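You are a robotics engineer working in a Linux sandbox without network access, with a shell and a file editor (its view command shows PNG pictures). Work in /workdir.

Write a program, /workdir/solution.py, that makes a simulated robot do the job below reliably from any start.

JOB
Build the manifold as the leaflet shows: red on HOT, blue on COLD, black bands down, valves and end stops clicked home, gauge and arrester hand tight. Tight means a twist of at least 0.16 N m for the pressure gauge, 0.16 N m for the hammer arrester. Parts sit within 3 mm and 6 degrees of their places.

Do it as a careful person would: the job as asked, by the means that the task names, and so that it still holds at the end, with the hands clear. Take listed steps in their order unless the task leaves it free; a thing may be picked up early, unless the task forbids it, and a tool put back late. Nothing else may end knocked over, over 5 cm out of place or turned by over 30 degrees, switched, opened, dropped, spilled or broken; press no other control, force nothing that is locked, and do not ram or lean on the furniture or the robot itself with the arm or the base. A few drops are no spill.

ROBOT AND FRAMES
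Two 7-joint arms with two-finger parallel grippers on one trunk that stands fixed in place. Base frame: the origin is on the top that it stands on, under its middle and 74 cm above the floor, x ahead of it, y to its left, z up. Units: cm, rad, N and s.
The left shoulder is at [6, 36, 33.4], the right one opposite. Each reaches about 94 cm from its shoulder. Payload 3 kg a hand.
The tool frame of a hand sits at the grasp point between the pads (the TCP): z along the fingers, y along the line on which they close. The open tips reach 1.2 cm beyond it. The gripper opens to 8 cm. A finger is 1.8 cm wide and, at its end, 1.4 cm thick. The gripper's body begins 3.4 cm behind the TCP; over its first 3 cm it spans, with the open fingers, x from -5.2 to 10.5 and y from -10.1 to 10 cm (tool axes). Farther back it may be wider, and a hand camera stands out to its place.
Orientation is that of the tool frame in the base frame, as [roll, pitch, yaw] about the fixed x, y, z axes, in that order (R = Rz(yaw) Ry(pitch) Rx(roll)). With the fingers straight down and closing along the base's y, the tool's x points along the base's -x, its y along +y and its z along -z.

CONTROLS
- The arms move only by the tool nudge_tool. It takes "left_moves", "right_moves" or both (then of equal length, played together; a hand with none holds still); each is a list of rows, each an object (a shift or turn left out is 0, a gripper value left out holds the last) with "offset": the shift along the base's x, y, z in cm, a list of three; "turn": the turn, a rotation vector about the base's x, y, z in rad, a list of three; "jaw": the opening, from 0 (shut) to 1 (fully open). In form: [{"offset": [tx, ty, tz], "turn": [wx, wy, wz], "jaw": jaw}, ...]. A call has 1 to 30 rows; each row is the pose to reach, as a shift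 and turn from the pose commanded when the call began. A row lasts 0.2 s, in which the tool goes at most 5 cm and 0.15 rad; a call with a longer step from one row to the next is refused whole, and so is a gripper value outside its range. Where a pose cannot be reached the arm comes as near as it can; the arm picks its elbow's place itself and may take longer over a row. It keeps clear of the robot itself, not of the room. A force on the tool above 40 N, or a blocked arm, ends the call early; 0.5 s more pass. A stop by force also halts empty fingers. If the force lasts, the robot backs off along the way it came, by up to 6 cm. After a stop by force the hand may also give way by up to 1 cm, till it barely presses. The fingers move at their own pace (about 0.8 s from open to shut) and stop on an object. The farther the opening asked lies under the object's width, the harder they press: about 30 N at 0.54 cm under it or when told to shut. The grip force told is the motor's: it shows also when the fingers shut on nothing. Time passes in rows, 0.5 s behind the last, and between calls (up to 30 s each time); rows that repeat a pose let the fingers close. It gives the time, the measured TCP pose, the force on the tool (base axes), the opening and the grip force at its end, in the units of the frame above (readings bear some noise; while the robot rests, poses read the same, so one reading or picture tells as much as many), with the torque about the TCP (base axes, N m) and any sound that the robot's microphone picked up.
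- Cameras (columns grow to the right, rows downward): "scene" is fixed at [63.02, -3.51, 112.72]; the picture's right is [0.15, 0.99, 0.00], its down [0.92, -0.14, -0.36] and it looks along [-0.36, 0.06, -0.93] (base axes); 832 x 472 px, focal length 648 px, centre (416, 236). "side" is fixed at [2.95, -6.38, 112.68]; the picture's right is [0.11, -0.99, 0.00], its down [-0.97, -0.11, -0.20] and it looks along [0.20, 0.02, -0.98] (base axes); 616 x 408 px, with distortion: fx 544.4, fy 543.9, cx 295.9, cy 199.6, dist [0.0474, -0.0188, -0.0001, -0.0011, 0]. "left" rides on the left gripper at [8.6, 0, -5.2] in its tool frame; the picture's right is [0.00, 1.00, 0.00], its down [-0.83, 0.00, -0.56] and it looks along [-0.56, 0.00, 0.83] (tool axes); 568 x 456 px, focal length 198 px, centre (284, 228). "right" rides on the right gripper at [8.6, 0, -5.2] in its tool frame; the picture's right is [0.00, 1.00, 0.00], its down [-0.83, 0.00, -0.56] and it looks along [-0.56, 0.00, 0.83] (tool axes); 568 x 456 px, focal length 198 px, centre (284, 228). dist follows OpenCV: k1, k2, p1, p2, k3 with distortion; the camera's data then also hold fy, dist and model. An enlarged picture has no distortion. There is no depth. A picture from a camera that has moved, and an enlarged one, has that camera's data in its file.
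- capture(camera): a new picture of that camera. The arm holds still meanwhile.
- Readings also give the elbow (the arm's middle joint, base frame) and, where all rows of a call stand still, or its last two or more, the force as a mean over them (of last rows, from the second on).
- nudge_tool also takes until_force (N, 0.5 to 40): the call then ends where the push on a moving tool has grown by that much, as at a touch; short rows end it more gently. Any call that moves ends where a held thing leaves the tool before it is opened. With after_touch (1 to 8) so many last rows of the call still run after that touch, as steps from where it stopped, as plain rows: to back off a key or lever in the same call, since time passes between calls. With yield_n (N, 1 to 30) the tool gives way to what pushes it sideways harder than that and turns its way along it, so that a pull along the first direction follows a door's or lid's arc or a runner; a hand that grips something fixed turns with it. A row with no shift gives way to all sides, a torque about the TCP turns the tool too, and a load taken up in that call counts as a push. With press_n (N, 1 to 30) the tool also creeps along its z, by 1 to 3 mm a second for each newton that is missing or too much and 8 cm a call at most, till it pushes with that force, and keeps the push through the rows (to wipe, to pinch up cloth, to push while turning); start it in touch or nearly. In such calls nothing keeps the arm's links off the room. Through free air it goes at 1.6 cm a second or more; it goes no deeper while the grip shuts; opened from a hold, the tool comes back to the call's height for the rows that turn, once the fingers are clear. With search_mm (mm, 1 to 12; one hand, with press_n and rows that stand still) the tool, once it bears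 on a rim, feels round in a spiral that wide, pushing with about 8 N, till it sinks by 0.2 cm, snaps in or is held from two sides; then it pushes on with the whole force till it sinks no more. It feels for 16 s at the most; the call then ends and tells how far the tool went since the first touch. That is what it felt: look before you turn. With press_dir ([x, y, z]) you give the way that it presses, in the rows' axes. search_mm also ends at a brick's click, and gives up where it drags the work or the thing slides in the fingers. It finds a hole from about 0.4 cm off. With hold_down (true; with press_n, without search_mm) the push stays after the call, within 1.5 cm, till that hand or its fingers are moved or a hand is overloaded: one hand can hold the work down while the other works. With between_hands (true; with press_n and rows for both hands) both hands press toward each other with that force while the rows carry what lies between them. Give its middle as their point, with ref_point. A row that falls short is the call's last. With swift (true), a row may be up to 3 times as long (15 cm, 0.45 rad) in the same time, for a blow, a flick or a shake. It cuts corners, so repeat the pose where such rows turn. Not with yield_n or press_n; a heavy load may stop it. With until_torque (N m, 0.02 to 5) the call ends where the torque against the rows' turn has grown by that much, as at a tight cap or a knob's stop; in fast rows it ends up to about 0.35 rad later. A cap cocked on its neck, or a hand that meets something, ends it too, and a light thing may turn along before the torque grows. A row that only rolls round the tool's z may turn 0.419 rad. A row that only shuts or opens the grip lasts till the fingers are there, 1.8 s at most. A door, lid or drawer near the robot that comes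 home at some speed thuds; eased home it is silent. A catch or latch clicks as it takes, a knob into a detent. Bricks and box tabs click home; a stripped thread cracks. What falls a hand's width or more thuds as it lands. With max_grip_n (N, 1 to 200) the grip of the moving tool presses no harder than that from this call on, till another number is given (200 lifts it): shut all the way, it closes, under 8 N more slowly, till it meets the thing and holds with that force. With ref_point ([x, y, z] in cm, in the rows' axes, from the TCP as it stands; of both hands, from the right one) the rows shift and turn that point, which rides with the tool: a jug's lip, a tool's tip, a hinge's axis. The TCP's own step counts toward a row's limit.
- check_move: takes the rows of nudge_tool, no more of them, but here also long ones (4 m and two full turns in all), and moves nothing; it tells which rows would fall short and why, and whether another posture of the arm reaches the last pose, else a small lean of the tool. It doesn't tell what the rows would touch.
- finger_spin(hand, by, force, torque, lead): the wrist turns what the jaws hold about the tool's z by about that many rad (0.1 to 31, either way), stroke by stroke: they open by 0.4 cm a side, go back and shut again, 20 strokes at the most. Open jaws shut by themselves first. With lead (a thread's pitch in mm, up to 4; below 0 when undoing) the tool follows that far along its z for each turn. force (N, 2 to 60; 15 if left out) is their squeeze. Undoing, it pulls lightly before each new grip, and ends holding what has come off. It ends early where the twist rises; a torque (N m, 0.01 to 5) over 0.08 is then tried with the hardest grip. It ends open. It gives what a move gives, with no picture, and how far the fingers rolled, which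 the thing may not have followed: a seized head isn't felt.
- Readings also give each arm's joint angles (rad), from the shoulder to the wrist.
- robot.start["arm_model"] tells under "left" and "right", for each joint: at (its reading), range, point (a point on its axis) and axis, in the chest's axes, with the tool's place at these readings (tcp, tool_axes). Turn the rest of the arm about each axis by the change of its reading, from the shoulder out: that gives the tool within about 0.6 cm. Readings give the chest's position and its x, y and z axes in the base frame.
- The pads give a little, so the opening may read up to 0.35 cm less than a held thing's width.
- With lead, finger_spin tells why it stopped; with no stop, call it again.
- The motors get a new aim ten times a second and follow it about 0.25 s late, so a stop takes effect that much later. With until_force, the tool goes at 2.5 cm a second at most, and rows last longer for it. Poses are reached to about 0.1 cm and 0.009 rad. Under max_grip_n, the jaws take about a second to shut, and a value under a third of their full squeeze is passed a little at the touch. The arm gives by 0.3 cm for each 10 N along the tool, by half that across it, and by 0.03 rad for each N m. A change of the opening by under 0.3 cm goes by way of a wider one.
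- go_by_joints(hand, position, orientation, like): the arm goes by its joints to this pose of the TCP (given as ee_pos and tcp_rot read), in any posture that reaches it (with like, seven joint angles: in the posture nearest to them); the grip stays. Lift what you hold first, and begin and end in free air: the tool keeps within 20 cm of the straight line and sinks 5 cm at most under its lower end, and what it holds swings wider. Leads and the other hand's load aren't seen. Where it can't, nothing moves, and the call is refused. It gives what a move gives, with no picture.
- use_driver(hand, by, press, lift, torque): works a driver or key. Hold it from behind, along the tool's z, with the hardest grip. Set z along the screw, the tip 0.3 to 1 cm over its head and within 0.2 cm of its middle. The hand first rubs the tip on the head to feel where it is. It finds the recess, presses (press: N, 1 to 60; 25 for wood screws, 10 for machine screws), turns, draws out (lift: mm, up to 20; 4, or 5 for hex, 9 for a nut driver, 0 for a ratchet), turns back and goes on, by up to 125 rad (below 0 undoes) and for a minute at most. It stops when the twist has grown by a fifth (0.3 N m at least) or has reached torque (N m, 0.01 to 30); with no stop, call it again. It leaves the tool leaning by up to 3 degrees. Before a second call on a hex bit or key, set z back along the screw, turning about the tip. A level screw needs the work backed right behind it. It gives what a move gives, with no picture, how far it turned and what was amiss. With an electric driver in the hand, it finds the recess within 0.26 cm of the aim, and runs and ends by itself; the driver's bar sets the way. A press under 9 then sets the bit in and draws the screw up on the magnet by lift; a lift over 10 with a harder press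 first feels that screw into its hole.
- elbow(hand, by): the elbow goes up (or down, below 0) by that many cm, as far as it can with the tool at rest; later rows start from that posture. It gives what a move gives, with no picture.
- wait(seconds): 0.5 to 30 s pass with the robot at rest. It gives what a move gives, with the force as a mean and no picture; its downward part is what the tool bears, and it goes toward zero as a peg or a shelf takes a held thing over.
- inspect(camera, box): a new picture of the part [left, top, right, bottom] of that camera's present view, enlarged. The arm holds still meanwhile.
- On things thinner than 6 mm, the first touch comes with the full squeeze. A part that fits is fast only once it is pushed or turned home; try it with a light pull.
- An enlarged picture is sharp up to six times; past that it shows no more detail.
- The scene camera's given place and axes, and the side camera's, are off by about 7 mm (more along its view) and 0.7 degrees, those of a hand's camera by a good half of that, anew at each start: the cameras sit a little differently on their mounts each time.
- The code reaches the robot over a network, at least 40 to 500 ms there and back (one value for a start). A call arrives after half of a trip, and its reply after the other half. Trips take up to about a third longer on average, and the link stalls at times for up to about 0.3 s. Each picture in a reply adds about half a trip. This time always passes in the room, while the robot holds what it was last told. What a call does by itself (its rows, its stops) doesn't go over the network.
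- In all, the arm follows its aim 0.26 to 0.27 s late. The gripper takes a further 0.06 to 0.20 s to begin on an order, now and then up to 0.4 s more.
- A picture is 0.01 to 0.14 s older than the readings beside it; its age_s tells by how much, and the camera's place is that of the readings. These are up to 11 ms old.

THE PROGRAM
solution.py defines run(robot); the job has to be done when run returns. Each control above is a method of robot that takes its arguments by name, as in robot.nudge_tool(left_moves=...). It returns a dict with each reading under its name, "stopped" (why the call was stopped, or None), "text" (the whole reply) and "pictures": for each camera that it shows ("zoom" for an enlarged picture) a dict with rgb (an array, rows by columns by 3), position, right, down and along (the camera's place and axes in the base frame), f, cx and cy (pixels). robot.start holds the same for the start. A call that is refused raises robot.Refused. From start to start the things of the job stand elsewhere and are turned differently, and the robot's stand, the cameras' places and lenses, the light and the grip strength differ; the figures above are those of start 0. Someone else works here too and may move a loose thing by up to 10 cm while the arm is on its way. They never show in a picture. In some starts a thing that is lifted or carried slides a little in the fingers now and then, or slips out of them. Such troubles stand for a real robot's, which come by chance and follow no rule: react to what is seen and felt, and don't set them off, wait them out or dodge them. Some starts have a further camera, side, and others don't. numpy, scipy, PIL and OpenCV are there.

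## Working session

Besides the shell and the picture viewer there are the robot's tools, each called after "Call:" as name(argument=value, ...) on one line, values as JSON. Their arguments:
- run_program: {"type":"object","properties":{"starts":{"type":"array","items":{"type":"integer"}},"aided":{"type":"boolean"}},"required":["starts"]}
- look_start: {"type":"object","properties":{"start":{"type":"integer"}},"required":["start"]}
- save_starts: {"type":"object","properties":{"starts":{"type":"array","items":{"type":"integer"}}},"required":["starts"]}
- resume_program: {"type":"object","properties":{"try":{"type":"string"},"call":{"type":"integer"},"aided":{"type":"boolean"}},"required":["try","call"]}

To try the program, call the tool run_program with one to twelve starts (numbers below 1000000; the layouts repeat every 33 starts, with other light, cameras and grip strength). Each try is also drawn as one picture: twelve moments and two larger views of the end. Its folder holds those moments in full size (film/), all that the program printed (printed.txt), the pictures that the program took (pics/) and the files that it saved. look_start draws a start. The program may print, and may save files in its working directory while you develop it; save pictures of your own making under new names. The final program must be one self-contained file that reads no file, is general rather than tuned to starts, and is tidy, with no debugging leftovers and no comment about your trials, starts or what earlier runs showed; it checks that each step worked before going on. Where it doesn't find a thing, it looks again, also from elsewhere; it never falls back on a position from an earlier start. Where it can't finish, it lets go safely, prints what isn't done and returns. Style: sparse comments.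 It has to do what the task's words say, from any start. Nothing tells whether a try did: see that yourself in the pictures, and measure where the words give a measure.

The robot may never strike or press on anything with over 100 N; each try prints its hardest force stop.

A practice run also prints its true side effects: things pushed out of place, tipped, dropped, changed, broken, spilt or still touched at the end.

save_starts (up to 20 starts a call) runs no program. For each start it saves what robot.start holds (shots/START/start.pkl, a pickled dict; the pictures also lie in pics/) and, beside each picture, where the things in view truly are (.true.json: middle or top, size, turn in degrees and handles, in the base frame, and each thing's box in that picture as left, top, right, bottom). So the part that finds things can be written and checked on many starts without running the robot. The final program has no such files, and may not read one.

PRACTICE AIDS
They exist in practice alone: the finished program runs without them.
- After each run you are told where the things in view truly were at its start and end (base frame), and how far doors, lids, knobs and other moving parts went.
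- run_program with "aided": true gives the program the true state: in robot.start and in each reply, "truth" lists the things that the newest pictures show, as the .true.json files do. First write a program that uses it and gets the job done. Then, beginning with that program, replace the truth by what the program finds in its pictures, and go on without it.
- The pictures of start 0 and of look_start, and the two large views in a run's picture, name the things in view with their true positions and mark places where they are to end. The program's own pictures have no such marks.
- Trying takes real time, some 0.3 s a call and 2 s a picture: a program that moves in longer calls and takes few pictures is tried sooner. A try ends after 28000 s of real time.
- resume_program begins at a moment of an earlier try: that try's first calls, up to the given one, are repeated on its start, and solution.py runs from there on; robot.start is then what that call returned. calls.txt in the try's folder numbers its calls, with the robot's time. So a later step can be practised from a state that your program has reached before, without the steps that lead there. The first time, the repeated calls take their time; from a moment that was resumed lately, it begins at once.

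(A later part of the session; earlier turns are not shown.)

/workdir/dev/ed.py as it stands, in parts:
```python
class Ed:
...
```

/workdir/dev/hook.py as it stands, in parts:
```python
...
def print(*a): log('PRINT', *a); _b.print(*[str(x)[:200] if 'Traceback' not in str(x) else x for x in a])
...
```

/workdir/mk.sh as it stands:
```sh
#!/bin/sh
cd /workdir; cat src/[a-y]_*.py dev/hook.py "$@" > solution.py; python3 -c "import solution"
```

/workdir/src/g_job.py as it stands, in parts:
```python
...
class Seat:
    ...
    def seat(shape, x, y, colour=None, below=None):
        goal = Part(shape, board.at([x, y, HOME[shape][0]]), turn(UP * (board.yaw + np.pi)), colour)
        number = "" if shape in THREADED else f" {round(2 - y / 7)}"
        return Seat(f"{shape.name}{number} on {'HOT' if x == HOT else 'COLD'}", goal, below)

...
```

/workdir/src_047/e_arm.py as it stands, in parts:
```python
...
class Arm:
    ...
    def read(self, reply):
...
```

```bash
cd /workdir; cat dev/hook.py; cat src/a_head.py; cat dev/ed.py; cat dev/x_hex.py
```

```text
# ---- dev hooks
import time as _t, pickle as _pk, traceback as _tb
np.set_printoptions(precision=2, suppress=True, linewidth=200)
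_S = dict(clock=0, t0=_t.time(), views=[], job=None, n=0)
def _f(v): return ','.join('%.2f' % x for x in np.ravel(v))
def _yl(R): return 'y%.2f l%.2f' % (wrap(bearing(R[:, 1]) - np.pi / 2), np.arcsin(R[2, 0]))
import builtins as _b
def log(*a):
    with open('log.txt', 'a') as f: _b.print('[%d %.0f]' % (_S['n'], _S['clock']), *a, file=f)
def print(*a): log('PRINT', *a); _b.print(*[str(x)[:200] if 'Traceback' not in str(x) else x for x in a])
def _wrap(cls, name, before=None, after=None):
    f = getattr(cls, name)
    def g(self, *a, **k):
        if before: before(self, *a, **k)
        r = f(self, *a, **k)
        if after: after(self, r, *a, **k)
        return r
    setattr(cls, name, g)
def _read(self, r, reply):
    _S['clock'] = reply['clock']
    if self.stopped and 'as was asked' not in self.stopped and 'force on the tool changed' not in self.stopped: log('  stopped:', self.stopped[:150])
    if reply.get('heard') and reply['heard'] != 'snap': log('  heard', reply['heard'])
    for k in reply:
        if 'short' in k or 'reach' in k: log('  ', k[:20], str(reply[k])[:160], _f(self.joints), _f(self.p), _yl(self.R), 'roll %.2f' % self.posture(self.p, self.R)[1])
_wrap(Arm, 'read', after=_read)
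_wrap(Arm, 'follow', after=lambda s, r, legs, opening=None: (abs(s.joints[2]) > .8 or abs(s.joints[4]) > 1.5 ) and log('  joints', s.name, _f(s.joints), _f(s.p), _yl(s.R), 'roll %.2f' % s.posture(s.p, s.R)[1]))
_wrap(Arm, 'can_follow', after=lambda s, r, poses: r or log('  cannot follow', s.name, _f(poses[-1][0]), _yl(poses[-1][1]), 'roll %.2f' % s.posture(*poses[-1])[1], _S['why'], _f(s.joints)))
def _look(self, v, point=None, half=None):
    _S['views'].append(dict(hand=self.name, p=v.p, R=v.R, width=self.width, jpg=cv2.imencode('.jpg', v.rgb, [1, 97])[1], f=v.f, cx=v.centre[0], cy=v.centre[1], n=_S['n'], point=point, half=half, notes=[]))
    v.k = len(_S['views']) - 1
_wrap(Arm, 'look', after=_look)
def _pp(p): return (p.shape.name, p.p, p.R, p.colour, p.match)
def _d(p): return '%s%s(%s%s m%.2f)' % ({None: '', RED: 'r', BLUE: 'b'}[p.colour], p.shape.name[:3], _f(p.p), '' if p.R[2, 2] > .9995 else ' ax ' + _f(p.R[:, 2]), p.match)
def _search(self, r, views, centre, radius):
    log('search', _f(centre), radius, 'views', views[0].k if views else None, len(views), [sum(p.shape is s for p in self.loose) for s in SHAPES],
        *[_d(p) for p in self.loose if np.linalg.norm((p.middle - centre)[:2]) < radius and (radius < 30 or p.match < .55 or not p.upright)], 'missing', [s.name for s in self.missing()])
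_wrap(Job, 'search', after=_search)
_wrap(Job, 'find_jig', after=lambda s, r: log('board', _f(s.board.p), '%.4f' % s.board.yaw, *[_f(a.camera.error * [1, 1, 1, 100, 100, 100]) for a in s.arms]))
_wrap(Job, 'take_hold', before=lambda s, g: log('GRASP', g.arm.name, _d(g.part), _yl(g.R), 'cost %.1f open %.1f' % (g.cost, g.opening)),
      after=lambda s, r, g: log('  held', _d(s.arm.held), 'w', s.arm.width))
def _confirm(self, r, part, views):
    _S['views'][views[-1].k]['notes'].append(('confirm', _pp(r)))
    if _S.get('v', 1) > 1 or r.match < .6 or np.linalg.norm(r.middle - part.middle) > .2: log('  confirm v%d' % views[-1].k, _f(r.middle - part.middle), 'm%.2f' % r.match)
_wrap(Job, 'confirm', after=_confirm)
def _ch(self, r):
    a = self.arm; _S['views'][-1]['notes'].append(('hold', _pp(a.held.carried(a.p, a.R)), _pp(_S['h'].carried(a.p, a.R))))
    log('  hold v%d' % (len(_S['views']) - 1), r, 'd', _f(a.held.p - _S['h'].p), _f(np.degrees(rotvec(a.held.R @ _S['h'].R.T))), 'm%.2f' % a.held.match, _yl(a.R))
_wrap(Job, 'check_hold', before=lambda s: _S.update(h=s.arm.held), after=_ch)
def _foot(s, seat): return _f(s.arm.held.carried(s.arm.p, s.arm.R).p - seat.goal.p)
_wrap(Job, 'insert', after=lambda s, r, seat, *a: log('  insert', seat.name, r, _foot(s, seat)))
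_wrap(Arm, 'lower', after=lambda s, r, *a: r or log('  touch', _f(s.load.p if s.held else s.p), 'F', _f(s.force - s.zero)))
_wrap(Arm, 'is_caught', before=lambda s, *a: _S.update(z=_f(s.load.p) + ' F ' + _f(s.force - s.zero)), after=lambda s, r, *a: log('  caught', r, _S['z'], _f(_S['F'][-2])))
_wrap(Arm, 'unload', before=lambda s: _S.update(u=_f(s.force - s.zero)))
_S['F'] = []
_wrap(Job, 'set_down', before=lambda s, seat: log('set_down'), after=lambda s, r, seat: log('  put', _d(s.loose[-1]), _yl(s.arm.R)))
_wrap(Job, 'press_home', after=lambda s, r, seat: (r and 'snap' in s.arm.heard) or log('  press_home', r, _S['u'], _foot(s, seat)))
_wrap(Job, 'tighten', after=lambda s, r: log('  tight', r, _f(s.arm.p), _f(_S['M'][-12:])))
_S['M'] = []
_wrap(Arm, 'move', before=lambda s, *a, **k: 'search_mm' in k and log('  SEARCH', _f(s.load.p), _f(s.force)), after=lambda s, r, *a, **k: (_S['M'].append(s.moment[2]), _S['F'].append(s.force - s.zero)))
def _insp(self, r, seats):
    for s in seats:
        if s.part: _S['views'][-1]['notes'].append(('seat', _pp(s.part)))
        log('inspect v%d' % (len(_S['views']) - 1), s.name, s.fast, s.part and ('d ' + _f(s.part.middle - s.goal.middle) + ' r ' + _f(np.degrees(rotvec(s.part.R @ s.goal.R.T))) + ' m%.2f' % s.part.match),
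            *['| T %s y%d t%d' % (_f(np.array(t['centre']) - s.goal.middle - .5 * s.goal.R[:, 0] * (s.goal.shape is VALVE)), t['yaw'], t['tilt']) for t in _S.get('truth', []) if 'centre' in t and np.linalg.norm(t['centre'] - s.goal.middle) < 1.5])
_wrap(Job, 'inspect', after=_insp)
_wrap(Job, 'track', before=lambda s, *a: _S.update(g=s.seats[2].goal), after=lambda s, r, *a: np.linalg.norm(s.seats[2].goal.p - _S['g'].p) > .04 and log('  track', _f(s.seats[2].goal.p - _S['g'].p), '%.4f' % (bearing(-s.seats[2].goal.R[:, 0]) - s.board.yaw)))
_wrap(Arm, 'unwind', before=lambda s: log('  unwind', s.name, _f(s.joints)), after=lambda s, r: log('   ->', _f(s.joints)))
_wrap(Job, 'bring_out', before=lambda s, seat: _S.setdefault('first', [_pp(p) for p in s.loose]))
_wrap(Job, '__init__', after=lambda s, r, robot: _S.update(job=s))
class _Count:
    def __init__(s, r): s.r = r; s.start = r.start; s.Refused = r.Refused
    def __getattr__(s, k):
        def g(**kw):
            _S['n'] += 1
            o = getattr(s.r, k)(**kw)
            if o.get('truth'): _S['truth'] = o['truth']
            if k == 'check_move': _S['why'] = [str(v)[:110] for k, v in o.items() if 'short' in k]
            return o
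        return g
_run = run
def run(robot):
    try: _run(_Count(robot))
    except Exception: print(_tb.format_exc())
    j = _S['job']
    _pk.dump(dict(views=_S['views'], cams={a.name: (a.camera.error, a.camera.wood) for a in j.arms}, board=j.board and (j.board.p, j.board.yaw), fixed=j.fixed, loose=[_pp(p) for p in j.loose], first=_S.get('first')), open('views.pkl', 'wb'))
    log('end')
"""Builds the push-fit sink manifold with two arms, guided by the hand cameras. Units: cm, rad, N."""
from contextlib import suppress
from dataclasses import dataclass, replace
from functools import cache, cached_property
from heapq import merge
from itertools import islice, product

import cv2
import numpy as np
from scipy import ndimage as ndi
from scipy.optimize import least_squares
from scipy.spatial.transform import Rotation as Rot

UP = np.array([0.0, 0.0, 1.0])


def unit(v):
    v = np.asarray(v, float)
    return v / (np.linalg.norm(v, axis=-1, keepdims=True) + 1e-12)


def turn(vector):
    return Rot.from_rotvec(vector).as_matrix()


def rotvec(matrix):
    return Rot.from_matrix(matrix).as_rotvec()


def wrap(angle):
    return (angle + np.pi) % (2 * np.pi) - np.pi


def heading(angle):
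    return np.stack([np.cos(angle), np.sin(angle), np.zeros_like(angle, float)], -1)


def bearing(v):
    return np.arctan2(v[..., 1], v[..., 0])


def frame(z, x):
    """Axes with the given z, and x as near the given one as it can be."""
    z = unit(z)
    y = unit(np.cross(z, x))
    return np.stack([np.cross(y, z), y, z], -1)


def swing(a, b):
    """The shortest turn from one direction to another."""
    return turn(unit(np.cross(a, b)) * np.arctan2(np.linalg.norm(np.cross(a, b)), a @ b))


def every(*values):
    """All combinations, as one array for each argument."""
    return [axis.ravel() for axis in np.meshgrid(*values, indexing="ij")]


def box(low, high, grow=0.0):
    return np.array(list(product(*zip(np.subtract(low, grow), np.add(high, grow)))))


def tool(yaw, lean=0.0):
    """Fingers down, the camera looking towards yaw; a positive lean lifts the camera."""
    return turn(np.multiply.outer(yaw, UP)) @ np.diag([-1.0, 1.0, -1.0]) @ turn(np.multiply.outer(lean, [0, 1, 0]))


class Ed:
    def __init__(s,name):
        import glob
        s.p=glob.glob(f'/workdir/src/{name}*.py')[0]; s.s=open(s.p).read()
    def __call__(s,a,b,n=1):
        assert s.s.count(a)>=1,('MISSING',a)
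        assert n==0 or s.s.count(a)==n,('COUNT',s.s.count(a),a)
        s.s=s.s.replace(a,b); open(s.p,'w').write(s.s)
    def between(s,a,b,new):
        i=s.s.index(a); j=s.s.index(b,i+len(a)) if b else len(s.s)
        s.s=s.s[:i]+new+s.s[j:]; open(s.p,'w').write(s.s)

def _build(self):
    self.survey(self.find_jig())
    step = self.steps[1]
    for seat, off in zip(step, (0.2, -0.2, 0.35)):
        R0 = seat.goal.R
        seat.goal = replace(seat.goal, R=turn(UP * off) @ R0)
        self.persist(self.fit, seat)
        seat.goal = replace(seat.goal, R=turn(-UP * off) @ seat.goal.R)
    self.inspect(step)
    for seat, (ks, height) in zip(step, (((1, 2, 4, 5), 4.8), ((0, 3), 3.9), ((0, 3), 4.4))):
        arm, part, aim, bench = self.arm, seat.part, seat.goal, self.seat_bench(seat)
        R = tool(*every(bearing(aim.R[:, 0]) + np.array(ks) * np.pi / 3, 0.0))
        now = part.R @ aim.R.T @ R
        p = np.tile(part.at(height), (len(R), 1))
        cost = sum(sweep_costs(arm, bench, p, axes, [2.6 + SPARE]) for axes in (R, now))
        log('costs', cost)
        k = np.argmin(cost)
        self.take_hold(Grasp(cost[k], arm, part, p[k], now[k], 2.6 + SPARE))
        log('  M', _f(arm.moment), 'F', _f(arm.force))
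        def T():
            arm.look(part.middle, 5)
            return [t['yaw'] for t in _S.get('truth', []) if 'centre' in t and np.linalg.norm(t['centre'] - seat.goal.middle) < 1.5]
        log('  gripped: tool', np.degrees(rotvec(arm.R @ R[k].T)[2]), 'truth', T())
        for _ in range(5):
            off = rotvec(R[k] @ arm.R.T)[2]
            arm.move(R=turn(UP * np.clip(off, -0.1, 0.1)) @ arm.R, rest=2)
            log('  tool', '%.1f' % np.degrees(rotvec(arm.R @ R[k].T)[2]), 'w', arm.width, 'M', _f(arm.moment), 'F', _f(arm.force), 'truth', T())
            if abs(off) < 0.02: break
        seat.part = seat.aim()
        self.let_go()
    self.inspect(step)
Job.build = _build
```

```bash
cd /workdir; python3 - <<'E'
exec(open('/workdir/dev/ed.py').read())
e=Ed('g_')
e('''            except Setback as setback:
                print(f"{seat.name}: {setback}")
                self.doubt = setback.place
''','''            except (Setback, self.robot.Refused) as setback:
                print(f"{seat.name}: {setback}")
                self.doubt = getattr(setback, "place", None)
''')
e('''        except (Setback, Stuck, robot.Refused) as trouble:
            print(f"Stopped: {trouble}")''','''        except Exception as trouble:
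            print(f"Stopped: {trouble}")''')
E
./mk.sh; timeout 200 python3 dev/dry.py 045_start23 2>&1 | tail -5
```

```text
   end(16.8,-35.8,1.2) r 23.7 (0.39, 0.88) -0.0,2.5,1.3 mg 0.16 -> put 29.5,-29.0,2.1  (-0.26, 0.88)
   end(29.5,-29.0,2.1) r 1.8 (0.96, 0.45) -0.1,0.0,0.2 mg 8.66 -> in end stop 3 on COLD (1.58, 0.45)
045_start23 ok 463 calls 44 s
```

Call:
run_program(starts=[331,332,334,335,337,338,339,340,341,345,347,352], aided=false)

```text
start 331: the program ran to its end; ended at 1819 s after 1158 calls; force stops 0; side effects: none; picture: runs/048_start331/film.png
truly, at the start (base frame, cm): red riser pipe middle [45.0, -34.5, 4.8], turned -90.0 degrees; blue riser pipe middle [45.0, -27.5, 4.8], turned -90.0 degrees; blue riser pipe middle [45.0, -20.5, 4.8], turned -90.0 degrees; red riser pipe middle [37.5, -34.5, 4.8], turned -90.0 degrees; blue riser pipe middle [37.5, -27.5, 4.8], turned -90.0 degrees; red riser pipe middle [37.5, -20.5, 4.8], turned -90.0 degrees; red stop valve middle [23.5, 39.0, 3.9], turned -90.0 degrees; blue stop valve middle [23.5, 32.0, 3.9], turned -90.0 degrees; blue stop valve middle [23.5, 25.0, 3.9], turned -90.0 degrees; red stop valve middle [35.9, 39.1, 3.9], turned -34.0 degrees; blue stop valve middle [32.4, 32.0, 3.9], turned -69.0 degrees; red stop valve middle [33.8, 26.2, 3.9], turned 97.0 degrees; push-fit end stop middle [18.3, -21.4, 2.2], turned 159.0 degrees; push-fit end stop middle [22.5, -27.5, 2.2], turned -90.0 degrees; push-fit end stop middle [4.1, -19.1, 1.3], turned 39.0 degrees; push-fit end stop middle [48.4, -18.2, 2.2], turned -23.0 degrees
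truly, at the end (base frame, cm): red riser pipe middle [37.2, -1.5, 15.8], turned -45.0 degrees; blue riser pipe middle [27.6, -1.4, 15.8], turned -42.0 degrees; blue riser pipe middle [27.5, 5.5, 15.8], turned -48.0 degrees; red riser pipe middle [37.3, -8.6, 15.8], turned -46.0 degrees; blue riser pipe middle [27.7, -8.5, 15.8], turned -58.0 degrees; red riser pipe middle [37.2, 5.6, 15.8], turned -64.0 degrees; red stop valve middle [36.8, -8.4, 10.8], turned -91.0 degrees; blue stop valve middle [27.1, -8.5, 10.7], turned -90.0 degrees; blue stop valve middle [27.1, -1.5, 10.7], turned -89.0 degrees; red stop valve middle [36.7, 5.6, 10.7], turned -91.0 degrees; blue stop valve middle [27.1, 5.5, 10.7], turned -90.0 degrees; red stop valve middle [36.7, -1.5, 10.7], turned -88.0 degrees; push-fit end stop middle [27.6, -1.4, 19.1], turned -153.0 degrees; push-fit end stop middle [27.5, 5.5, 19.1], turned -47.0 degrees; push-fit end stop middle [27.7, -8.5, 19.1], turned 17.0 degrees; push-fit end stop middle [37.4, -8.6, 19.2], turned 14.0 degrees
The manifold is built.

start 332: the program ran to its end; ended at 768 s after 515 calls; force stops 19, the hardest at 40 N; side effects: none; picture: runs/048_start332/film.png
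truly, at the start (base frame, cm): red riser pipe middle [50.0, -34.5, 4.8], turned -90.0 degrees; blue riser pipe middle [50.0, -27.5, 4.8], turned -90.0 degrees; blue riser pipe middle [50.0, -20.5, 4.8], turned -90.0 degrees; red riser pipe middle [42.5, -34.5, 4.8], turned -90.0 degrees; blue riser pipe middle [42.5, -27.5, 4.8], turned -90.0 degrees; red riser pipe middle [42.5, -20.5, 4.8], turned -90.0 degrees; red stop valve middle [27.1, 40.2, 3.9], turned -124.0 degrees; blue stop valve middle [28.5, 32.0, 3.9], turned -90.0 degrees; blue stop valve middle [28.5, 25.0, 3.9], turned -90.0 degrees; red stop valve middle [35.7, 40.7, 3.9], turned -156.0 degrees; blue stop valve middle [36.0, 32.0, 3.9], turned -90.0 degrees; red stop valve middle [36.0, 25.0, 3.9], turned -90.0 degrees; push-fit end stop middle [27.5, -20.5, 2.2], turned -90.0 degrees; push-fit end stop middle [31.6, -27.9, 2.2], turned -84.0 degrees; push-fit end stop middle [24.2, -33.6, 2.2], turned 24.0 degrees; push-fit end stop middle [36.9, -16.9, 2.2], turned 152.0 degrees
truly, at the end (base frame, cm): red riser pipe middle [50.0, -34.5, 4.8], turned -90.0 degrees; blue riser pipe middle [50.0, -27.5, 4.8], turned -90.0 degrees; blue riser pipe middle [50.0, -20.5, 4.8], turned -90.0 degrees; red riser pipe middle [42.5, -34.5, 4.8], turned -90.0 degrees; blue riser pipe middle [42.5, -27.5, 4.8], turned -90.0 degrees; red riser pipe middle [42.5, -20.5, 4.8], turned -90.0 degrees; red stop valve middle [27.2, 40.2, 3.9], turned -124.0 degrees; blue stop valve middle [28.5, 32.0, 3.9], turned -90.0 degrees; blue stop valve middle [28.5, 25.0, 3.9], turned -90.0 degrees; red stop valve middle [35.7, 40.7, 3.9], turned -156.0 degrees; blue stop valve middle [36.0, 32.0, 3.9], turned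 -90.0 degrees; red stop valve middle [36.0, 25.0, 3.9], turned -90.0 degrees; push-fit end stop middle [27.5, -20.5, 2.2], turned -90.0 degrees; push-fit end stop middle [31.6, -27.9, 2.2], turned -84.0 degrees; push-fit end stop middle [24.2, -33.6, 2.2], turned 24.0 degrees; push-fit end stop middle [36.9, -16.9, 2.2], turned 152.0 degrees
gauge on COLD: the gauge slipped out of the fingers
gauge on COLD: the gauge slipped out of the fingers
Stopped: no gauge is in sight and in reach
Not done: gauge on COLD, arrester on HOT, valve 1 on HOT, valve 2 on HOT, valve 3 on HOT, valve 1 on COLD, valve 2 on COLD, valve 3 on COLD, riser 1 on HOT, riser 2 on HOT, riser 3 on HOT, riser 1 on

start 334: the program ran to its end; ended at 1841 s after 1100 calls; force stops 0; side effects: none; picture: runs/048_start334/film.png
truly, at the start (base frame, cm): red riser pipe middle [50.0, -34.5, 4.8], turned -90.0 degrees; blue riser pipe middle [50.0, -27.5, 4.8], turned -90.0 degrees; blue riser pipe middle [50.0, -20.5, 4.8], turned -90.0 degrees; red riser pipe middle [42.5, -34.5, 4.8], turned -90.0 degrees; blue riser pipe middle [42.5, -27.5, 4.8], turned -90.0 degrees; red riser pipe middle [42.5, -20.5, 4.8], turned -90.0 degrees; red stop valve middle [28.5, 39.0, 3.9], turned -90.0 degrees; blue stop valve middle [28.8, 44.6, 3.9], turned -162.0 degrees; blue stop valve middle [25.5, 25.7, 3.9], turned 63.0 degrees; red stop valve middle [36.0, 39.0, 3.9], turned -90.0 degrees; blue stop valve middle [39.1, 34.0, 3.9], turned -95.0 degrees; red stop valve middle [36.0, 25.0, 3.9], turned -90.0 degrees; push-fit end stop middle [23.9, -17.6, 2.2], turned -71.0 degrees; push-fit end stop middle [18.5, -23.2, 1.2], turned -91.0 degrees; push-fit end stop middle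 [27.5, -37.4, 2.2], turned -21.0 degrees; push-fit end stop middle [43.7, -17.0, 2.2], turned 176.0 degrees
truly, at the end (base frame, cm): red riser pipe middle [41.9, -0.4, 15.7], turned -45.0 degrees; blue riser pipe middle [32.3, -0.5, 15.9], turned -46.0 degrees; blue riser pipe middle [32.2, 6.5, 15.9], turned -51.0 degrees; red riser pipe middle [41.8, 6.6, 15.7], turned -41.0 degrees; blue riser pipe middle [32.5, -7.4, 15.8], turned -56.0 degrees; red riser pipe middle [42.0, -7.4, 15.9], turned -71.0 degrees; red stop valve middle [41.4, -7.4, 10.8], turned -90.0 degrees; blue stop valve middle [31.9, -7.5, 10.7], turned -88.0 degrees; blue stop valve middle [31.8, -0.5, 10.8], turned -89.0 degrees; red stop valve middle [41.4, -0.3, 10.7], turned -93.0 degrees; blue stop valve middle [31.7, 6.5, 10.8], turned -91.0 degrees; red stop valve middle [41.3, 6.6, 10.7], turned -88.0 degrees; push-fit end stop middle [41.9, -0.4, 19.1], turned -27.0 degrees; push-fit end stop middle [32.5, -7.3, 19.2], turned 148.0 degrees; push-fit end stop middle [32.2, 6.5, 19.2], turned 29.0 degrees; push-fit end stop middle [32.3, -0.5, 19.2], turned -175.0 degrees
end stop 3 on COLD: the end stop is not where it was
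The manifold is built.

start 335: the program ran to its end; ended at 2147 s after 1252 calls; force stops 0; side effects: none; picture: runs/048_start335/film.png
truly, at the start (base frame, cm): red riser pipe middle [45.0, -34.5, 4.8], turned -90.0 degrees; blue riser pipe middle [45.0, -27.5, 4.8], turned -90.0 degrees; blue riser pipe middle [45.0, -20.5, 4.8], turned -90.0 degrees; red riser pipe middle [37.5, -34.5, 4.8], turned -90.0 degrees; blue riser pipe middle [37.5, -27.5, 4.8], turned -90.0 degrees; red riser pipe middle [37.5, -20.5, 4.8], turned -90.0 degrees; red stop valve middle [23.5, 39.0, 3.9], turned -90.0 degrees; blue stop valve middle [23.5, 32.0, 3.9], turned -90.0 degrees; blue stop valve middle [23.5, 25.0, 3.9], turned -90.0 degrees; red stop valve middle [31.0, 39.0, 3.9], turned -90.0 degrees; blue stop valve middle [31.0, 32.0, 3.9], turned -90.0 degrees; red stop valve middle [30.9, 26.3, 3.9], turned 30.0 degrees; push-fit end stop middle [11.2, -21.4, 1.3], turned -123.0 degrees; push-fit end stop middle [23.6, -28.2, 2.2], turned 39.0 degrees; push-fit end stop middle [25.0, -40.2, 2.2], turned 103.0 degrees; push-fit end stop middle [29.0, -20.5, 2.2], turned -90.0 degrees
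truly, at the end (base frame, cm): red riser pipe middle [37.1, -0.6, 15.8], turned -39.0 degrees; blue riser pipe middle [27.4, -0.9, 15.7], turned -40.0 degrees; blue riser pipe middle [27.3, 6.1, 15.7], turned -45.0 degrees; red riser pipe middle [37.3, -7.7, 15.8], turned -46.0 degrees; blue riser pipe middle [27.7, -7.9, 15.8], turned -56.0 degrees; red riser pipe middle [36.9, 6.3, 15.8], turned -61.0 degrees; red stop valve middle [36.7, -7.6, 10.7], turned -89.0 degrees; blue stop valve middle [26.9, -0.9, 10.7], turned -88.0 degrees; blue stop valve middle [27.1, -7.8, 10.7], turned -90.0 degrees; red stop valve middle [36.4, 6.4, 10.7], turned -90.0 degrees; blue stop valve middle [26.8, 6.1, 10.7], turned -87.0 degrees; red stop valve middle [36.5, -0.6, 10.7], turned -88.0 degrees; push-fit end stop middle [27.7, -7.9, 19.1], turned -147.0 degrees; push-fit end stop middle [27.4, -0.9, 19.1], turned 59.0 degrees; push-fit end stop middle [37.1, -0.6, 19.1], turned -162.0 degrees; push-fit end stop middle [37.0, 6.3, 19.1], turned -50.0 degrees
valve 2 on COLD: the valve slipped out of the fingers
end stop 2 on HOT: the end stop is not where it was
The manifold is built.

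start 337: the program ran to its end; ended at 2203 s after 1141 calls; force stops 0; side effects: none; picture: runs/048_start337/film.png
truly, at the start (base frame, cm): red riser pipe middle [45.0, -34.5, 4.8], turned -90.0 degrees; blue riser pipe middle [45.0, -27.5, 4.8], turned -90.0 degrees; blue riser pipe middle [45.0, -20.5, 4.8], turned -90.0 degrees; red riser pipe middle [37.5, -34.5, 4.8], turned -90.0 degrees; blue riser pipe middle [37.5, -27.5, 4.8], turned -90.0 degrees; red riser pipe middle [37.5, -20.5, 4.8], turned -90.0 degrees; red stop valve middle [23.5, 39.0, 3.9], turned -90.0 degrees; blue stop valve middle [23.4, 32.5, 3.9], turned 54.0 degrees; blue stop valve middle [23.5, 25.0, 3.9], turned -90.0 degrees; red stop valve middle [31.0, 39.0, 3.9], turned -90.0 degrees; blue stop valve middle [31.0, 32.0, 3.9], turned -90.0 degrees; red stop valve middle [29.7, 26.5, 3.9], turned 114.0 degrees; push-fit end stop middle [14.9, -15.9, 1.3], turned -20.0 degrees; push-fit end stop middle [22.5, -27.5, 2.2], turned -90.0 degrees; push-fit end stop middle [7.0, -23.0, 1.3], turned -159.0 degrees; push-fit end stop middle [26.6, -18.1, 2.2], turned -67.0 degrees
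truly, at the end (base frame, cm): red riser pipe middle [37.3, -1.2, 15.7], turned -41.0 degrees; blue riser pipe middle [27.7, -1.4, 15.8], turned -40.0 degrees; blue riser pipe middle [27.6, 5.6, 15.8], turned -46.0 degrees; red riser pipe middle [37.3, -8.1, 15.7], turned -46.0 degrees; blue riser pipe middle [27.7, -8.3, 15.9], turned -56.0 degrees; red riser pipe middle [37.1, 5.8, 15.8], turned -62.0 degrees; red stop valve middle [36.8, -8.2, 10.7], turned -89.0 degrees; blue stop valve middle [27.2, -8.3, 10.8], turned -89.0 degrees; blue stop valve middle [27.1, -1.3, 10.7], turned -91.0 degrees; red stop valve middle [36.6, 5.8, 10.7], turned -89.0 degrees; blue stop valve middle [27.0, 5.7, 10.7], turned -89.0 degrees; red stop valve middle [36.7, -1.2, 10.7], turned -89.0 degrees; push-fit end stop middle [27.7, -1.4, 19.1], turned 68.0 degrees; push-fit end stop middle [37.3, -1.2, 19.1], turned 14.0 degrees; push-fit end stop middle [27.7, -8.3, 19.2], turned 120.0 degrees; push-fit end stop middle [27.6, 5.6, 19.1], turned 31.0 degrees
end stop 1 on HOT: the end stop is not where it was
The manifold is built.

start 338: the program ran to its end; ended at 1768 s after 1068 calls; force stops 0; side effects: none; picture: runs/048_start338/film.png
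truly, at the start (base frame, cm): red riser pipe middle [50.0, -34.5, 4.8], turned -90.0 degrees; blue riser pipe middle [50.0, -27.5, 4.8], turned -90.0 degrees; blue riser pipe middle [50.0, -20.5, 4.8], turned -90.0 degrees; red riser pipe middle [42.5, -34.5, 4.8], turned -90.0 degrees; blue riser pipe middle [42.5, -27.5, 4.8], turned -90.0 degrees; red riser pipe middle [42.5, -20.5, 4.8], turned -90.0 degrees; red stop valve middle [28.5, 39.0, 3.9], turned -90.0 degrees; blue stop valve middle [28.5, 32.0, 3.9], turned -90.0 degrees; blue stop valve middle [28.5, 25.0, 3.9], turned -90.0 degrees; red stop valve middle [34.7, 40.0, 3.9], turned 117.0 degrees; blue stop valve middle [37.8, 32.8, 3.9], turned -32.0 degrees; red stop valve middle [36.0, 25.0, 3.9], turned -90.0 degrees; push-fit end stop middle [11.8, -15.8, 1.3], turned -87.0 degrees; push-fit end stop middle [29.6, -30.4, 2.2], turned -166.0 degrees; push-fit end stop middle [18.5, -30.7, 1.3], turned 109.0 degrees; push-fit end stop middle [34.0, -20.5, 2.2], turned -90.0 degrees
truly, at the end (base frame, cm): red riser pipe middle [42.3, -1.3, 15.7], turned -46.0 degrees; blue riser pipe middle [32.7, 5.6, 15.8], turned -41.0 degrees; blue riser pipe middle [32.7, -1.4, 15.8], turned -57.0 degrees; red riser pipe middle [42.2, 5.7, 15.7], turned -41.0 degrees; blue riser pipe middle [32.7, -8.2, 15.8], turned -57.0 degrees; red riser pipe middle [42.3, -8.3, 15.7], turned -78.0 degrees; red stop valve middle [41.8, -8.3, 10.7], turned -90.0 degrees; blue stop valve middle [32.2, -8.3, 10.7], turned -90.0 degrees; blue stop valve middle [32.1, -1.3, 10.7], turned -90.0 degrees; red stop valve middle [41.7, -1.3, 10.7], turned -90.0 degrees; blue stop valve middle [32.1, 5.7, 10.7], turned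 -94.0 degrees; red stop valve middle [41.7, 5.7, 10.7], turned -89.0 degrees; push-fit end stop middle [32.7, -1.4, 19.1], turned -14.0 degrees; push-fit end stop middle [32.7, 5.6, 19.1], turned -108.0 degrees; push-fit end stop middle [32.7, -8.2, 19.1], turned 98.0 degrees; push-fit end stop middle [42.2, 5.6, 19.1], turned -75.0 degrees
The manifold is built.

start 339: the program ran to its end; ended at 2149 s after 1141 calls; force stops 0; side effects: none; picture: runs/048_start339/film.png
truly, at the start (base frame, cm): red riser pipe middle [45.0, -34.5, 4.8], turned -90.0 degrees; blue riser pipe middle [45.0, -27.5, 4.8], turned -90.0 degrees; blue riser pipe middle [45.0, -20.5, 4.8], turned -90.0 degrees; red riser pipe middle [37.5, -34.5, 4.8], turned -90.0 degrees; blue riser pipe middle [37.5, -27.5, 4.8], turned -90.0 degrees; red riser pipe middle [37.5, -20.5, 4.8], turned -90.0 degrees; red stop valve middle [23.5, 39.0, 3.9], turned -90.0 degrees; blue stop valve middle [23.5, 32.0, 3.9], turned -90.0 degrees; blue stop valve middle [23.5, 25.0, 3.9], turned -90.0 degrees; red stop valve middle [31.0, 39.0, 3.9], turned -90.0 degrees; blue stop valve middle [29.6, 32.0, 3.9], turned 167.0 degrees; red stop valve middle [31.0, 25.0, 3.9], turned -90.0 degrees; push-fit end stop middle [22.5, -20.5, 2.2], turned -90.0 degrees; push-fit end stop middle [22.5, -27.5, 2.2], turned -90.0 degrees; push-fit end stop middle [26.8, -41.3, 2.2], turned -130.0 degrees; push-fit end stop middle [29.0, -20.5, 2.2], turned -90.0 degrees
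truly, at the end (base frame, cm): red riser pipe middle [37.2, -1.5, 15.7], turned -42.0 degrees; blue riser pipe middle [27.6, -1.4, 15.8], turned -41.0 degrees; blue riser pipe middle [27.6, 5.6, 15.8], turned -48.0 degrees; red riser pipe middle [37.3, -8.4, 15.7], turned -45.0 degrees; blue riser pipe middle [27.7, -8.5, 15.8], turned -61.0 degrees; red riser pipe middle [37.3, 5.5, 15.9], turned -63.0 degrees; red stop valve middle [36.7, -8.4, 10.7], turned -92.0 degrees; blue stop valve middle [27.1, 5.6, 10.7], turned -90.0 degrees; blue stop valve middle [27.1, -1.3, 10.7], turned -93.0 degrees; red stop valve middle [36.7, -1.4, 10.7], turned -92.0 degrees; blue stop valve middle [27.1, -8.4, 10.7], turned -90.0 degrees; red stop valve middle [36.7, 5.6, 10.8], turned -93.0 degrees; push-fit end stop middle [27.7, -8.5, 19.1], turned -32.0 degrees; push-fit end stop middle [27.6, -1.3, 19.1], turned -77.0 degrees; push-fit end stop middle [27.6, 5.6, 19.2], turned -83.0 degrees; push-fit end stop middle [37.3, -8.4, 19.1], turned -57.0 degrees
The manifold is built.

start 340: the program ran to its end; ended at 2322 s after 1464 calls; force stops 3, the hardest at 40 N; side effects: none; picture: runs/048_start340/film.png
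truly, at the start (base frame, cm): red riser pipe middle [45.0, -34.5, 4.8], turned -90.0 degrees; blue riser pipe middle [45.0, -27.5, 4.8], turned -90.0 degrees; blue riser pipe middle [45.0, -20.5, 4.8], turned -90.0 degrees; red riser pipe middle [37.5, -34.5, 4.8], turned -90.0 degrees; blue riser pipe middle [37.5, -27.5, 4.8], turned -90.0 degrees; red riser pipe middle [37.5, -20.5, 4.8], turned -90.0 degrees; red stop valve middle [23.5, 39.0, 3.9], turned -90.0 degrees; blue stop valve middle [23.5, 32.0, 3.9], turned -90.0 degrees; blue stop valve middle [23.5, 25.0, 3.9], turned -90.0 degrees; red stop valve middle [33.6, 39.9, 3.9], turned 30.0 degrees; blue stop valve middle [31.0, 32.0, 3.9], turned -90.0 degrees; red stop valve middle [29.9, 24.1, 3.9], turned -87.0 degrees; push-fit end stop middle [11.8, -14.3, 1.3], turned 84.0 degrees; push-fit end stop middle [17.6, -23.5, 2.2], turned 120.0 degrees; push-fit end stop middle [22.5, -40.9, 2.2], turned 71.0 degrees; push-fit end stop middle [30.5, -17.7, 2.2], turned -173.0 degrees
truly, at the end (base frame, cm): red riser pipe middle [36.3, 0.9, 15.8], turned -37.0 degrees; blue riser pipe middle [26.8, 0.4, 15.8], turned -37.0 degrees; blue riser pipe middle [26.2, 7.1, 15.9], turned -48.0 degrees; red riser pipe middle [37.0, -6.0, 15.8], turned -47.0 degrees; blue riser pipe middle [27.4, -6.6, 15.9], turned -54.0 degrees; red riser pipe middle [35.8, 7.9, 15.7], turned -57.0 degrees; red stop valve middle [36.4, -6.1, 10.7], turned -85.0 degrees; blue stop valve middle [26.3, 0.2, 10.7], turned -86.0 degrees; blue stop valve middle [26.8, -6.7, 10.8], turned -87.0 degrees; red stop valve middle [35.3, 7.9, 10.7], turned -85.0 degrees; blue stop valve middle [25.7, 7.1, 10.8], turned -84.0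 degrees; red stop valve middle [35.8, 0.9, 10.7], turned -85.0 degrees; push-fit end stop middle [15.1, -16.6, 1.5], turned 16.0 degrees; push-fit end stop middle [26.8, 0.4, 19.1], turned 73.0 degrees; push-fit end stop middle [26.2, 7.0, 19.2], turned 8.0 degrees; push-fit end stop middle [37.0, -6.0, 19.1], turned -161.0 degrees
valve 1 on COLD: the valve slipped out of the fingers
valve 3 on COLD: the valve slipped out of the fingers
end stop 2 on HOT: the end stop slipped out of the fingers
end stop 2 on HOT: the end stop slipped out of the fingers
end stop 1 on COLD: the end stop slipped out of the fingers
end stop 1 on COLD: the end stop is not where it was
end stop 3 on COLD: the right arm finds no free way
end stop 3 on COLD: the right arm finds no free way
end stop 3 on COLD: the right arm finds no free way
end stop 3 on COLD: the right arm finds no free way
end stop 3 on COLD: the right arm finds no free way
end stop 3 on COLD: the right arm finds no free way
end stop 3 on COLD: the right arm finds no free way
end stop 3 on COLD: the right arm finds no free way
end stop 3 on COLD: the right arm finds no free way
end stop 3 on COLD: the right arm finds no free way
end stop 3 on COLD: the right arm finds no free way
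end stop 3 on COLD: the right arm finds no free way
end stop 3 on COLD: the right arm finds no free way
end stop 3 on COLD: the right arm finds no free way
Stopped: too much went wrong with the end stop 3 on COLD
the right arm finds no free way
Not done: end stop 3 on COLD

start 341: the program ran to its end; ended at 1115 s after 601 calls; force stops 0; side effects: none; picture: runs/048_start341/film.png
truly, at the start (base frame, cm): red riser pipe middle [45.0, -34.5, 4.8], turned -90.0 degrees; blue riser pipe middle [45.0, -27.5, 4.8], turned -90.0 degrees; blue riser pipe middle [45.0, -20.5, 4.8], turned -90.0 degrees; red riser pipe middle [37.5, -34.5, 4.8], turned -90.0 degrees; blue riser pipe middle [37.5, -27.5, 4.8], turned -90.0 degrees; red riser pipe middle [37.5, -20.5, 4.8], turned -90.0 degrees; red stop valve middle [23.5, 39.0, 3.9], turned -90.0 degrees; blue stop valve middle [23.5, 32.0, 3.9], turned -90.0 degrees; blue stop valve middle [23.5, 25.0, 3.9], turned -90.0 degrees; red stop valve middle [31.0, 39.0, 3.9], turned -90.0 degrees; blue stop valve middle [31.0, 32.0, 3.9], turned -90.0 degrees; red stop valve middle [34.7, 25.9, 3.9], turned 143.0 degrees; push-fit end stop middle [18.9, -21.5, 2.2], turned 10.0 degrees; push-fit end stop middle [23.5, -28.4, 2.2], turned -179.0 degrees; push-fit end stop middle [17.8, -40.0, 2.2], turned -90.0 degrees; push-fit end stop middle [41.0, -22.0, 2.2], turned 1.0 degrees
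truly, at the end (base frame, cm): red riser pipe middle [45.0, -34.5, 4.8], turned -90.0 degrees; blue riser pipe middle [45.0, -27.5, 4.8], turned -90.0 degrees; blue riser pipe middle [45.0, -20.5, 4.8], turned -90.0 degrees; red riser pipe middle [37.5, -34.5, 4.8], turned -90.0 degrees; blue riser pipe middle [37.5, -27.5, 4.8], turned -90.0 degrees; red riser pipe middle [37.5, -20.5, 4.8], turned -90.0 degrees; red stop valve middle [36.7, -1.4, 10.8], turned -90.0 degrees; blue stop valve middle [23.5, 32.0, 3.9], turned -90.0 degrees; blue stop valve middle [23.5, 25.0, 3.9], turned -90.0 degrees; red stop valve middle [36.7, 5.6, 10.8], turned -89.0 degrees; blue stop valve middle [31.0, 32.0, 3.9], turned -90.0 degrees; red stop valve middle [35.0, 19.8, 2.7], turned -109.0 degrees; push-fit end stop middle [18.9, -21.5, 2.2], turned 10.0 degrees; push-fit end stop middle [23.5, -28.4, 2.2], turned -179.0 degrees; push-fit end stop middle [17.8, -40.0, 2.2], turned -90.0 degrees; push-fit end stop middle [41.0, -22.0, 2.2], turned 1.0 degrees
valve 2 on HOT: the valve slipped out of the fingers
Stopped: no valve is in sight and in reach
Not done: valve 3 on HOT, valve 1 on COLD, valve 2 on COLD, valve 3 on COLD, riser 1 on HOT, riser 2 on HOT, riser 3 on HOT, riser 1 on COLD, riser 2 on COLD, riser 3 on COLD, end stop 1 on HOT, end s

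start 345: the program ran to its end; ended at 2045 s after 1236 calls; force stops 0; side effects: none; picture: runs/048_start345/film.png
truly, at the start (base frame, cm): red riser pipe middle [45.0, -34.5, 4.8], turned -90.0 degrees; blue riser pipe middle [45.0, -27.5, 4.8], turned -90.0 degrees; blue riser pipe middle [45.0, -20.5, 4.8], turned -90.0 degrees; red riser pipe middle [37.5, -34.5, 4.8], turned -90.0 degrees; blue riser pipe middle [37.5, -27.5, 4.8], turned -90.0 degrees; red riser pipe middle [37.5, -20.5, 4.8], turned -90.0 degrees; red stop valve middle [23.5, 39.0, 3.9], turned -90.0 degrees; blue stop valve middle [23.5, 32.0, 3.9], turned -90.0 degrees; blue stop valve middle [23.5, 25.0, 3.9], turned -90.0 degrees; red stop valve middle [33.1, 38.9, 3.9], turned -170.0 degrees; blue stop valve middle [31.0, 32.0, 3.9], turned -90.0 degrees; red stop valve middle [31.0, 25.0, 3.9], turned -90.0 degrees; push-fit end stop middle [21.9, -17.4, 2.2], turned -77.0 degrees; push-fit end stop middle [23.8, -28.4, 2.2], turned -75.0 degrees; push-fit end stop middle [24.5, -41.4, 2.2], turned 167.0 degrees; push-fit end stop middle [45.1, -16.9, 2.2], turned 95.0 degrees
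truly, at the end (base frame, cm): red riser pipe middle [37.1, -0.9, 15.9], turned -41.0 degrees; blue riser pipe middle [27.6, -1.1, 15.8], turned -40.0 degrees; blue riser pipe middle [27.5, 6.0, 15.8], turned -47.0 degrees; red riser pipe middle [37.4, -7.9, 15.8], turned -46.0 degrees; blue riser pipe middle [27.5, -8.0, 15.8], turned -56.0 degrees; red riser pipe middle [37.0, 6.0, 15.7], turned -62.0 degrees; red stop valve middle [36.8, -7.9, 10.7], turned -90.0 degrees; blue stop valve middle [27.0, -1.1, 10.7], turned -91.0 degrees; blue stop valve middle [27.1, -8.1, 10.7], turned -90.0 degrees; red stop valve middle [36.6, -0.9, 10.8], turned -89.0 degrees; blue stop valve middle [26.9, 5.9, 10.7], turned -90.0 degrees; red stop valve middle [36.5, 6.1, 10.7], turned -92.0 degrees; push-fit end stop middle [27.5, 6.0, 19.1], turned -93.0 degrees; push-fit end stop middle [37.4, -7.8, 19.2], turned 33.0 degrees; push-fit end stop middle [27.5, -8.0, 19.2], turned -27.0 degrees; push-fit end stop middle [27.6, -1.1, 19.2], turned 113.0 degrees
valve 2 on COLD: the valve slipped out of the fingers
end stop 1 on COLD: the end stop slipped out of the fingers
The manifold is built.

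start 347: the program ran to its end; ended at 2258 s after 1578 calls; force stops 0; side effects: none; picture: runs/048_start347/film.png
truly, at the start (base frame, cm): red riser pipe middle [45.0, -34.5, 4.8], turned -90.0 degrees; blue riser pipe middle [45.0, -27.5, 4.8], turned -90.0 degrees; blue riser pipe middle [45.0, -20.5, 4.8], turned -90.0 degrees; red riser pipe middle [37.5, -34.5, 4.8], turned -90.0 degrees; blue riser pipe middle [37.5, -27.5, 4.8], turned -90.0 degrees; red riser pipe middle [37.5, -20.5, 4.8], turned -90.0 degrees; red stop valve middle [23.5, 39.0, 3.9], turned -90.0 degrees; blue stop valve middle [23.5, 32.0, 3.9], turned -90.0 degrees; blue stop valve middle [23.5, 25.0, 3.9], turned -90.0 degrees; red stop valve middle [34.8, 37.0, 3.9], turned -102.0 degrees; blue stop valve middle [31.0, 32.0, 3.9], turned -90.0 degrees; red stop valve middle [34.6, 23.8, 3.9], turned 44.0 degrees; push-fit end stop middle [22.6, -17.5, 2.2], turned -10.0 degrees; push-fit end stop middle [20.7, -28.1, 2.2], turned -101.0 degrees; push-fit end stop middle [12.4, -21.1, 1.3], turned 153.0 degrees; push-fit end stop middle [32.2, -17.8, 2.2], turned 148.0 degrees
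truly, at the end (base frame, cm): red riser pipe middle [37.3, -1.5, 15.8], turned -37.0 degrees; blue riser pipe middle [27.6, -1.4, 15.8], turned -41.0 degrees; blue riser pipe middle [27.6, 5.5, 15.7], turned -47.0 degrees; red riser pipe middle [37.2, -8.4, 15.8], turned -47.0 degrees; blue riser pipe middle [27.7, -8.4, 15.8], turned -57.0 degrees; red riser pipe middle [37.2, 5.5, 15.9], turned -61.0 degrees; red stop valve middle [36.7, -1.3, 10.7], turned -94.0 degrees; blue stop valve middle [27.1, -8.4, 10.7], turned -89.0 degrees; blue stop valve middle [27.1, -1.4, 10.7], turned -91.0 degrees; red stop valve middle [36.7, 5.6, 10.8], turned -91.0 degrees; blue stop valve middle [27.1, 5.6, 10.7], turned -91.0 degrees; red stop valve middle [36.7, -8.4, 10.7], turned -88.0 degrees; push-fit end stop middle [27.7, -8.3, 19.1], turned -36.0 degrees; push-fit end stop middle [27.6, 5.5, 19.1], turned -60.0 degrees; push-fit end stop middle [27.6, -1.4, 19.2], turned 161.0 degrees; push-fit end stop middle [37.2, -8.4, 19.1], turned 134.0 degrees
valve 1 on HOT: the valve slipped out of the fingers
valve 2 on HOT: the valve slipped out of the fingers
valve 3 on HOT: the valve is not where it was
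valve 3 on HOT: the valve slipped out of the fingers
valve 3 on HOT: the hand did not get to the valve
end stop 1 on COLD: the end stop slipped out of the fingers
end stop 1 on COLD: the end stop slipped out of the fingers
The manifold is built.

start 352: the program ran to its end; ended at 2004 s after 1180 calls; force stops 0; side effects: none; picture: runs/048_start352/film.png
truly, at the start (base frame, cm): red riser pipe middle [45.0, -34.5, 4.8], turned -90.0 degrees; blue riser pipe middle [45.0, -27.5, 4.8], turned -90.0 degrees; blue riser pipe middle [45.0, -20.5, 4.8], turned -90.0 degrees; red riser pipe middle [37.5, -34.5, 4.8], turned -90.0 degrees; blue riser pipe middle [37.5, -27.5, 4.8], turned -90.0 degrees; red riser pipe middle [37.5, -20.5, 4.8], turned -90.0 degrees; red stop valve middle [23.5, 39.0, 3.9], turned -90.0 degrees; blue stop valve middle [25.3, 33.7, 3.9], turned -86.0 degrees; blue stop valve middle [24.9, 24.4, 3.9], turned -58.0 degrees; red stop valve middle [36.7, 38.1, 3.9], turned 40.0 degrees; blue stop valve middle [31.0, 32.0, 3.9], turned -90.0 degrees; red stop valve middle [31.0, 25.0, 3.9], turned -90.0 degrees; push-fit end stop middle [13.5, -17.0, 1.1], turned -86.0 degrees; push-fit end stop middle [17.2, -28.1, 2.2], turned -151.0 degrees; push-fit end stop middle [24.4, -39.5, 2.2], turned -41.0 degrees; push-fit end stop middle [48.9, -13.2, 2.2], turned -39.0 degrees
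truly, at the end (base frame, cm): red riser pipe middle [37.2, 5.7, 15.8], turned -40.0 degrees; blue riser pipe middle [27.7, -1.4, 15.8], turned -40.0 degrees; blue riser pipe middle [27.6, 5.6, 15.9], turned -51.0 degrees; red riser pipe middle [37.3, -8.4, 15.7], turned -52.0 degrees; blue riser pipe middle [27.7, -8.4, 15.8], turned -59.0 degrees; red riser pipe middle [37.4, -1.4, 15.8], turned -71.0 degrees; red stop valve middle [36.8, -8.4, 10.7], turned -91.0 degrees; blue stop valve middle [27.2, -1.4, 10.7], turned -90.0 degrees; blue stop valve middle [27.2, -8.4, 10.7], turned -94.0 degrees; red stop valve middle [36.7, 5.7, 10.7], turned -93.0 degrees; blue stop valve middle [27.1, 5.6, 10.8], turned -91.0 degrees; red stop valve middle [36.8, -1.4, 10.7], turned -89.0 degrees; push-fit end stop middle [27.7, -8.3, 19.2], turned -60.0 degrees; push-fit end stop middle [27.7, -1.4, 19.2], turned -96.0 degrees; push-fit end stop middle [27.6, 5.5, 19.2], turned 34.0 degrees; push-fit end stop middle [37.3, -8.4, 19.1], turned 48.0 degrees
The manifold is built.
```

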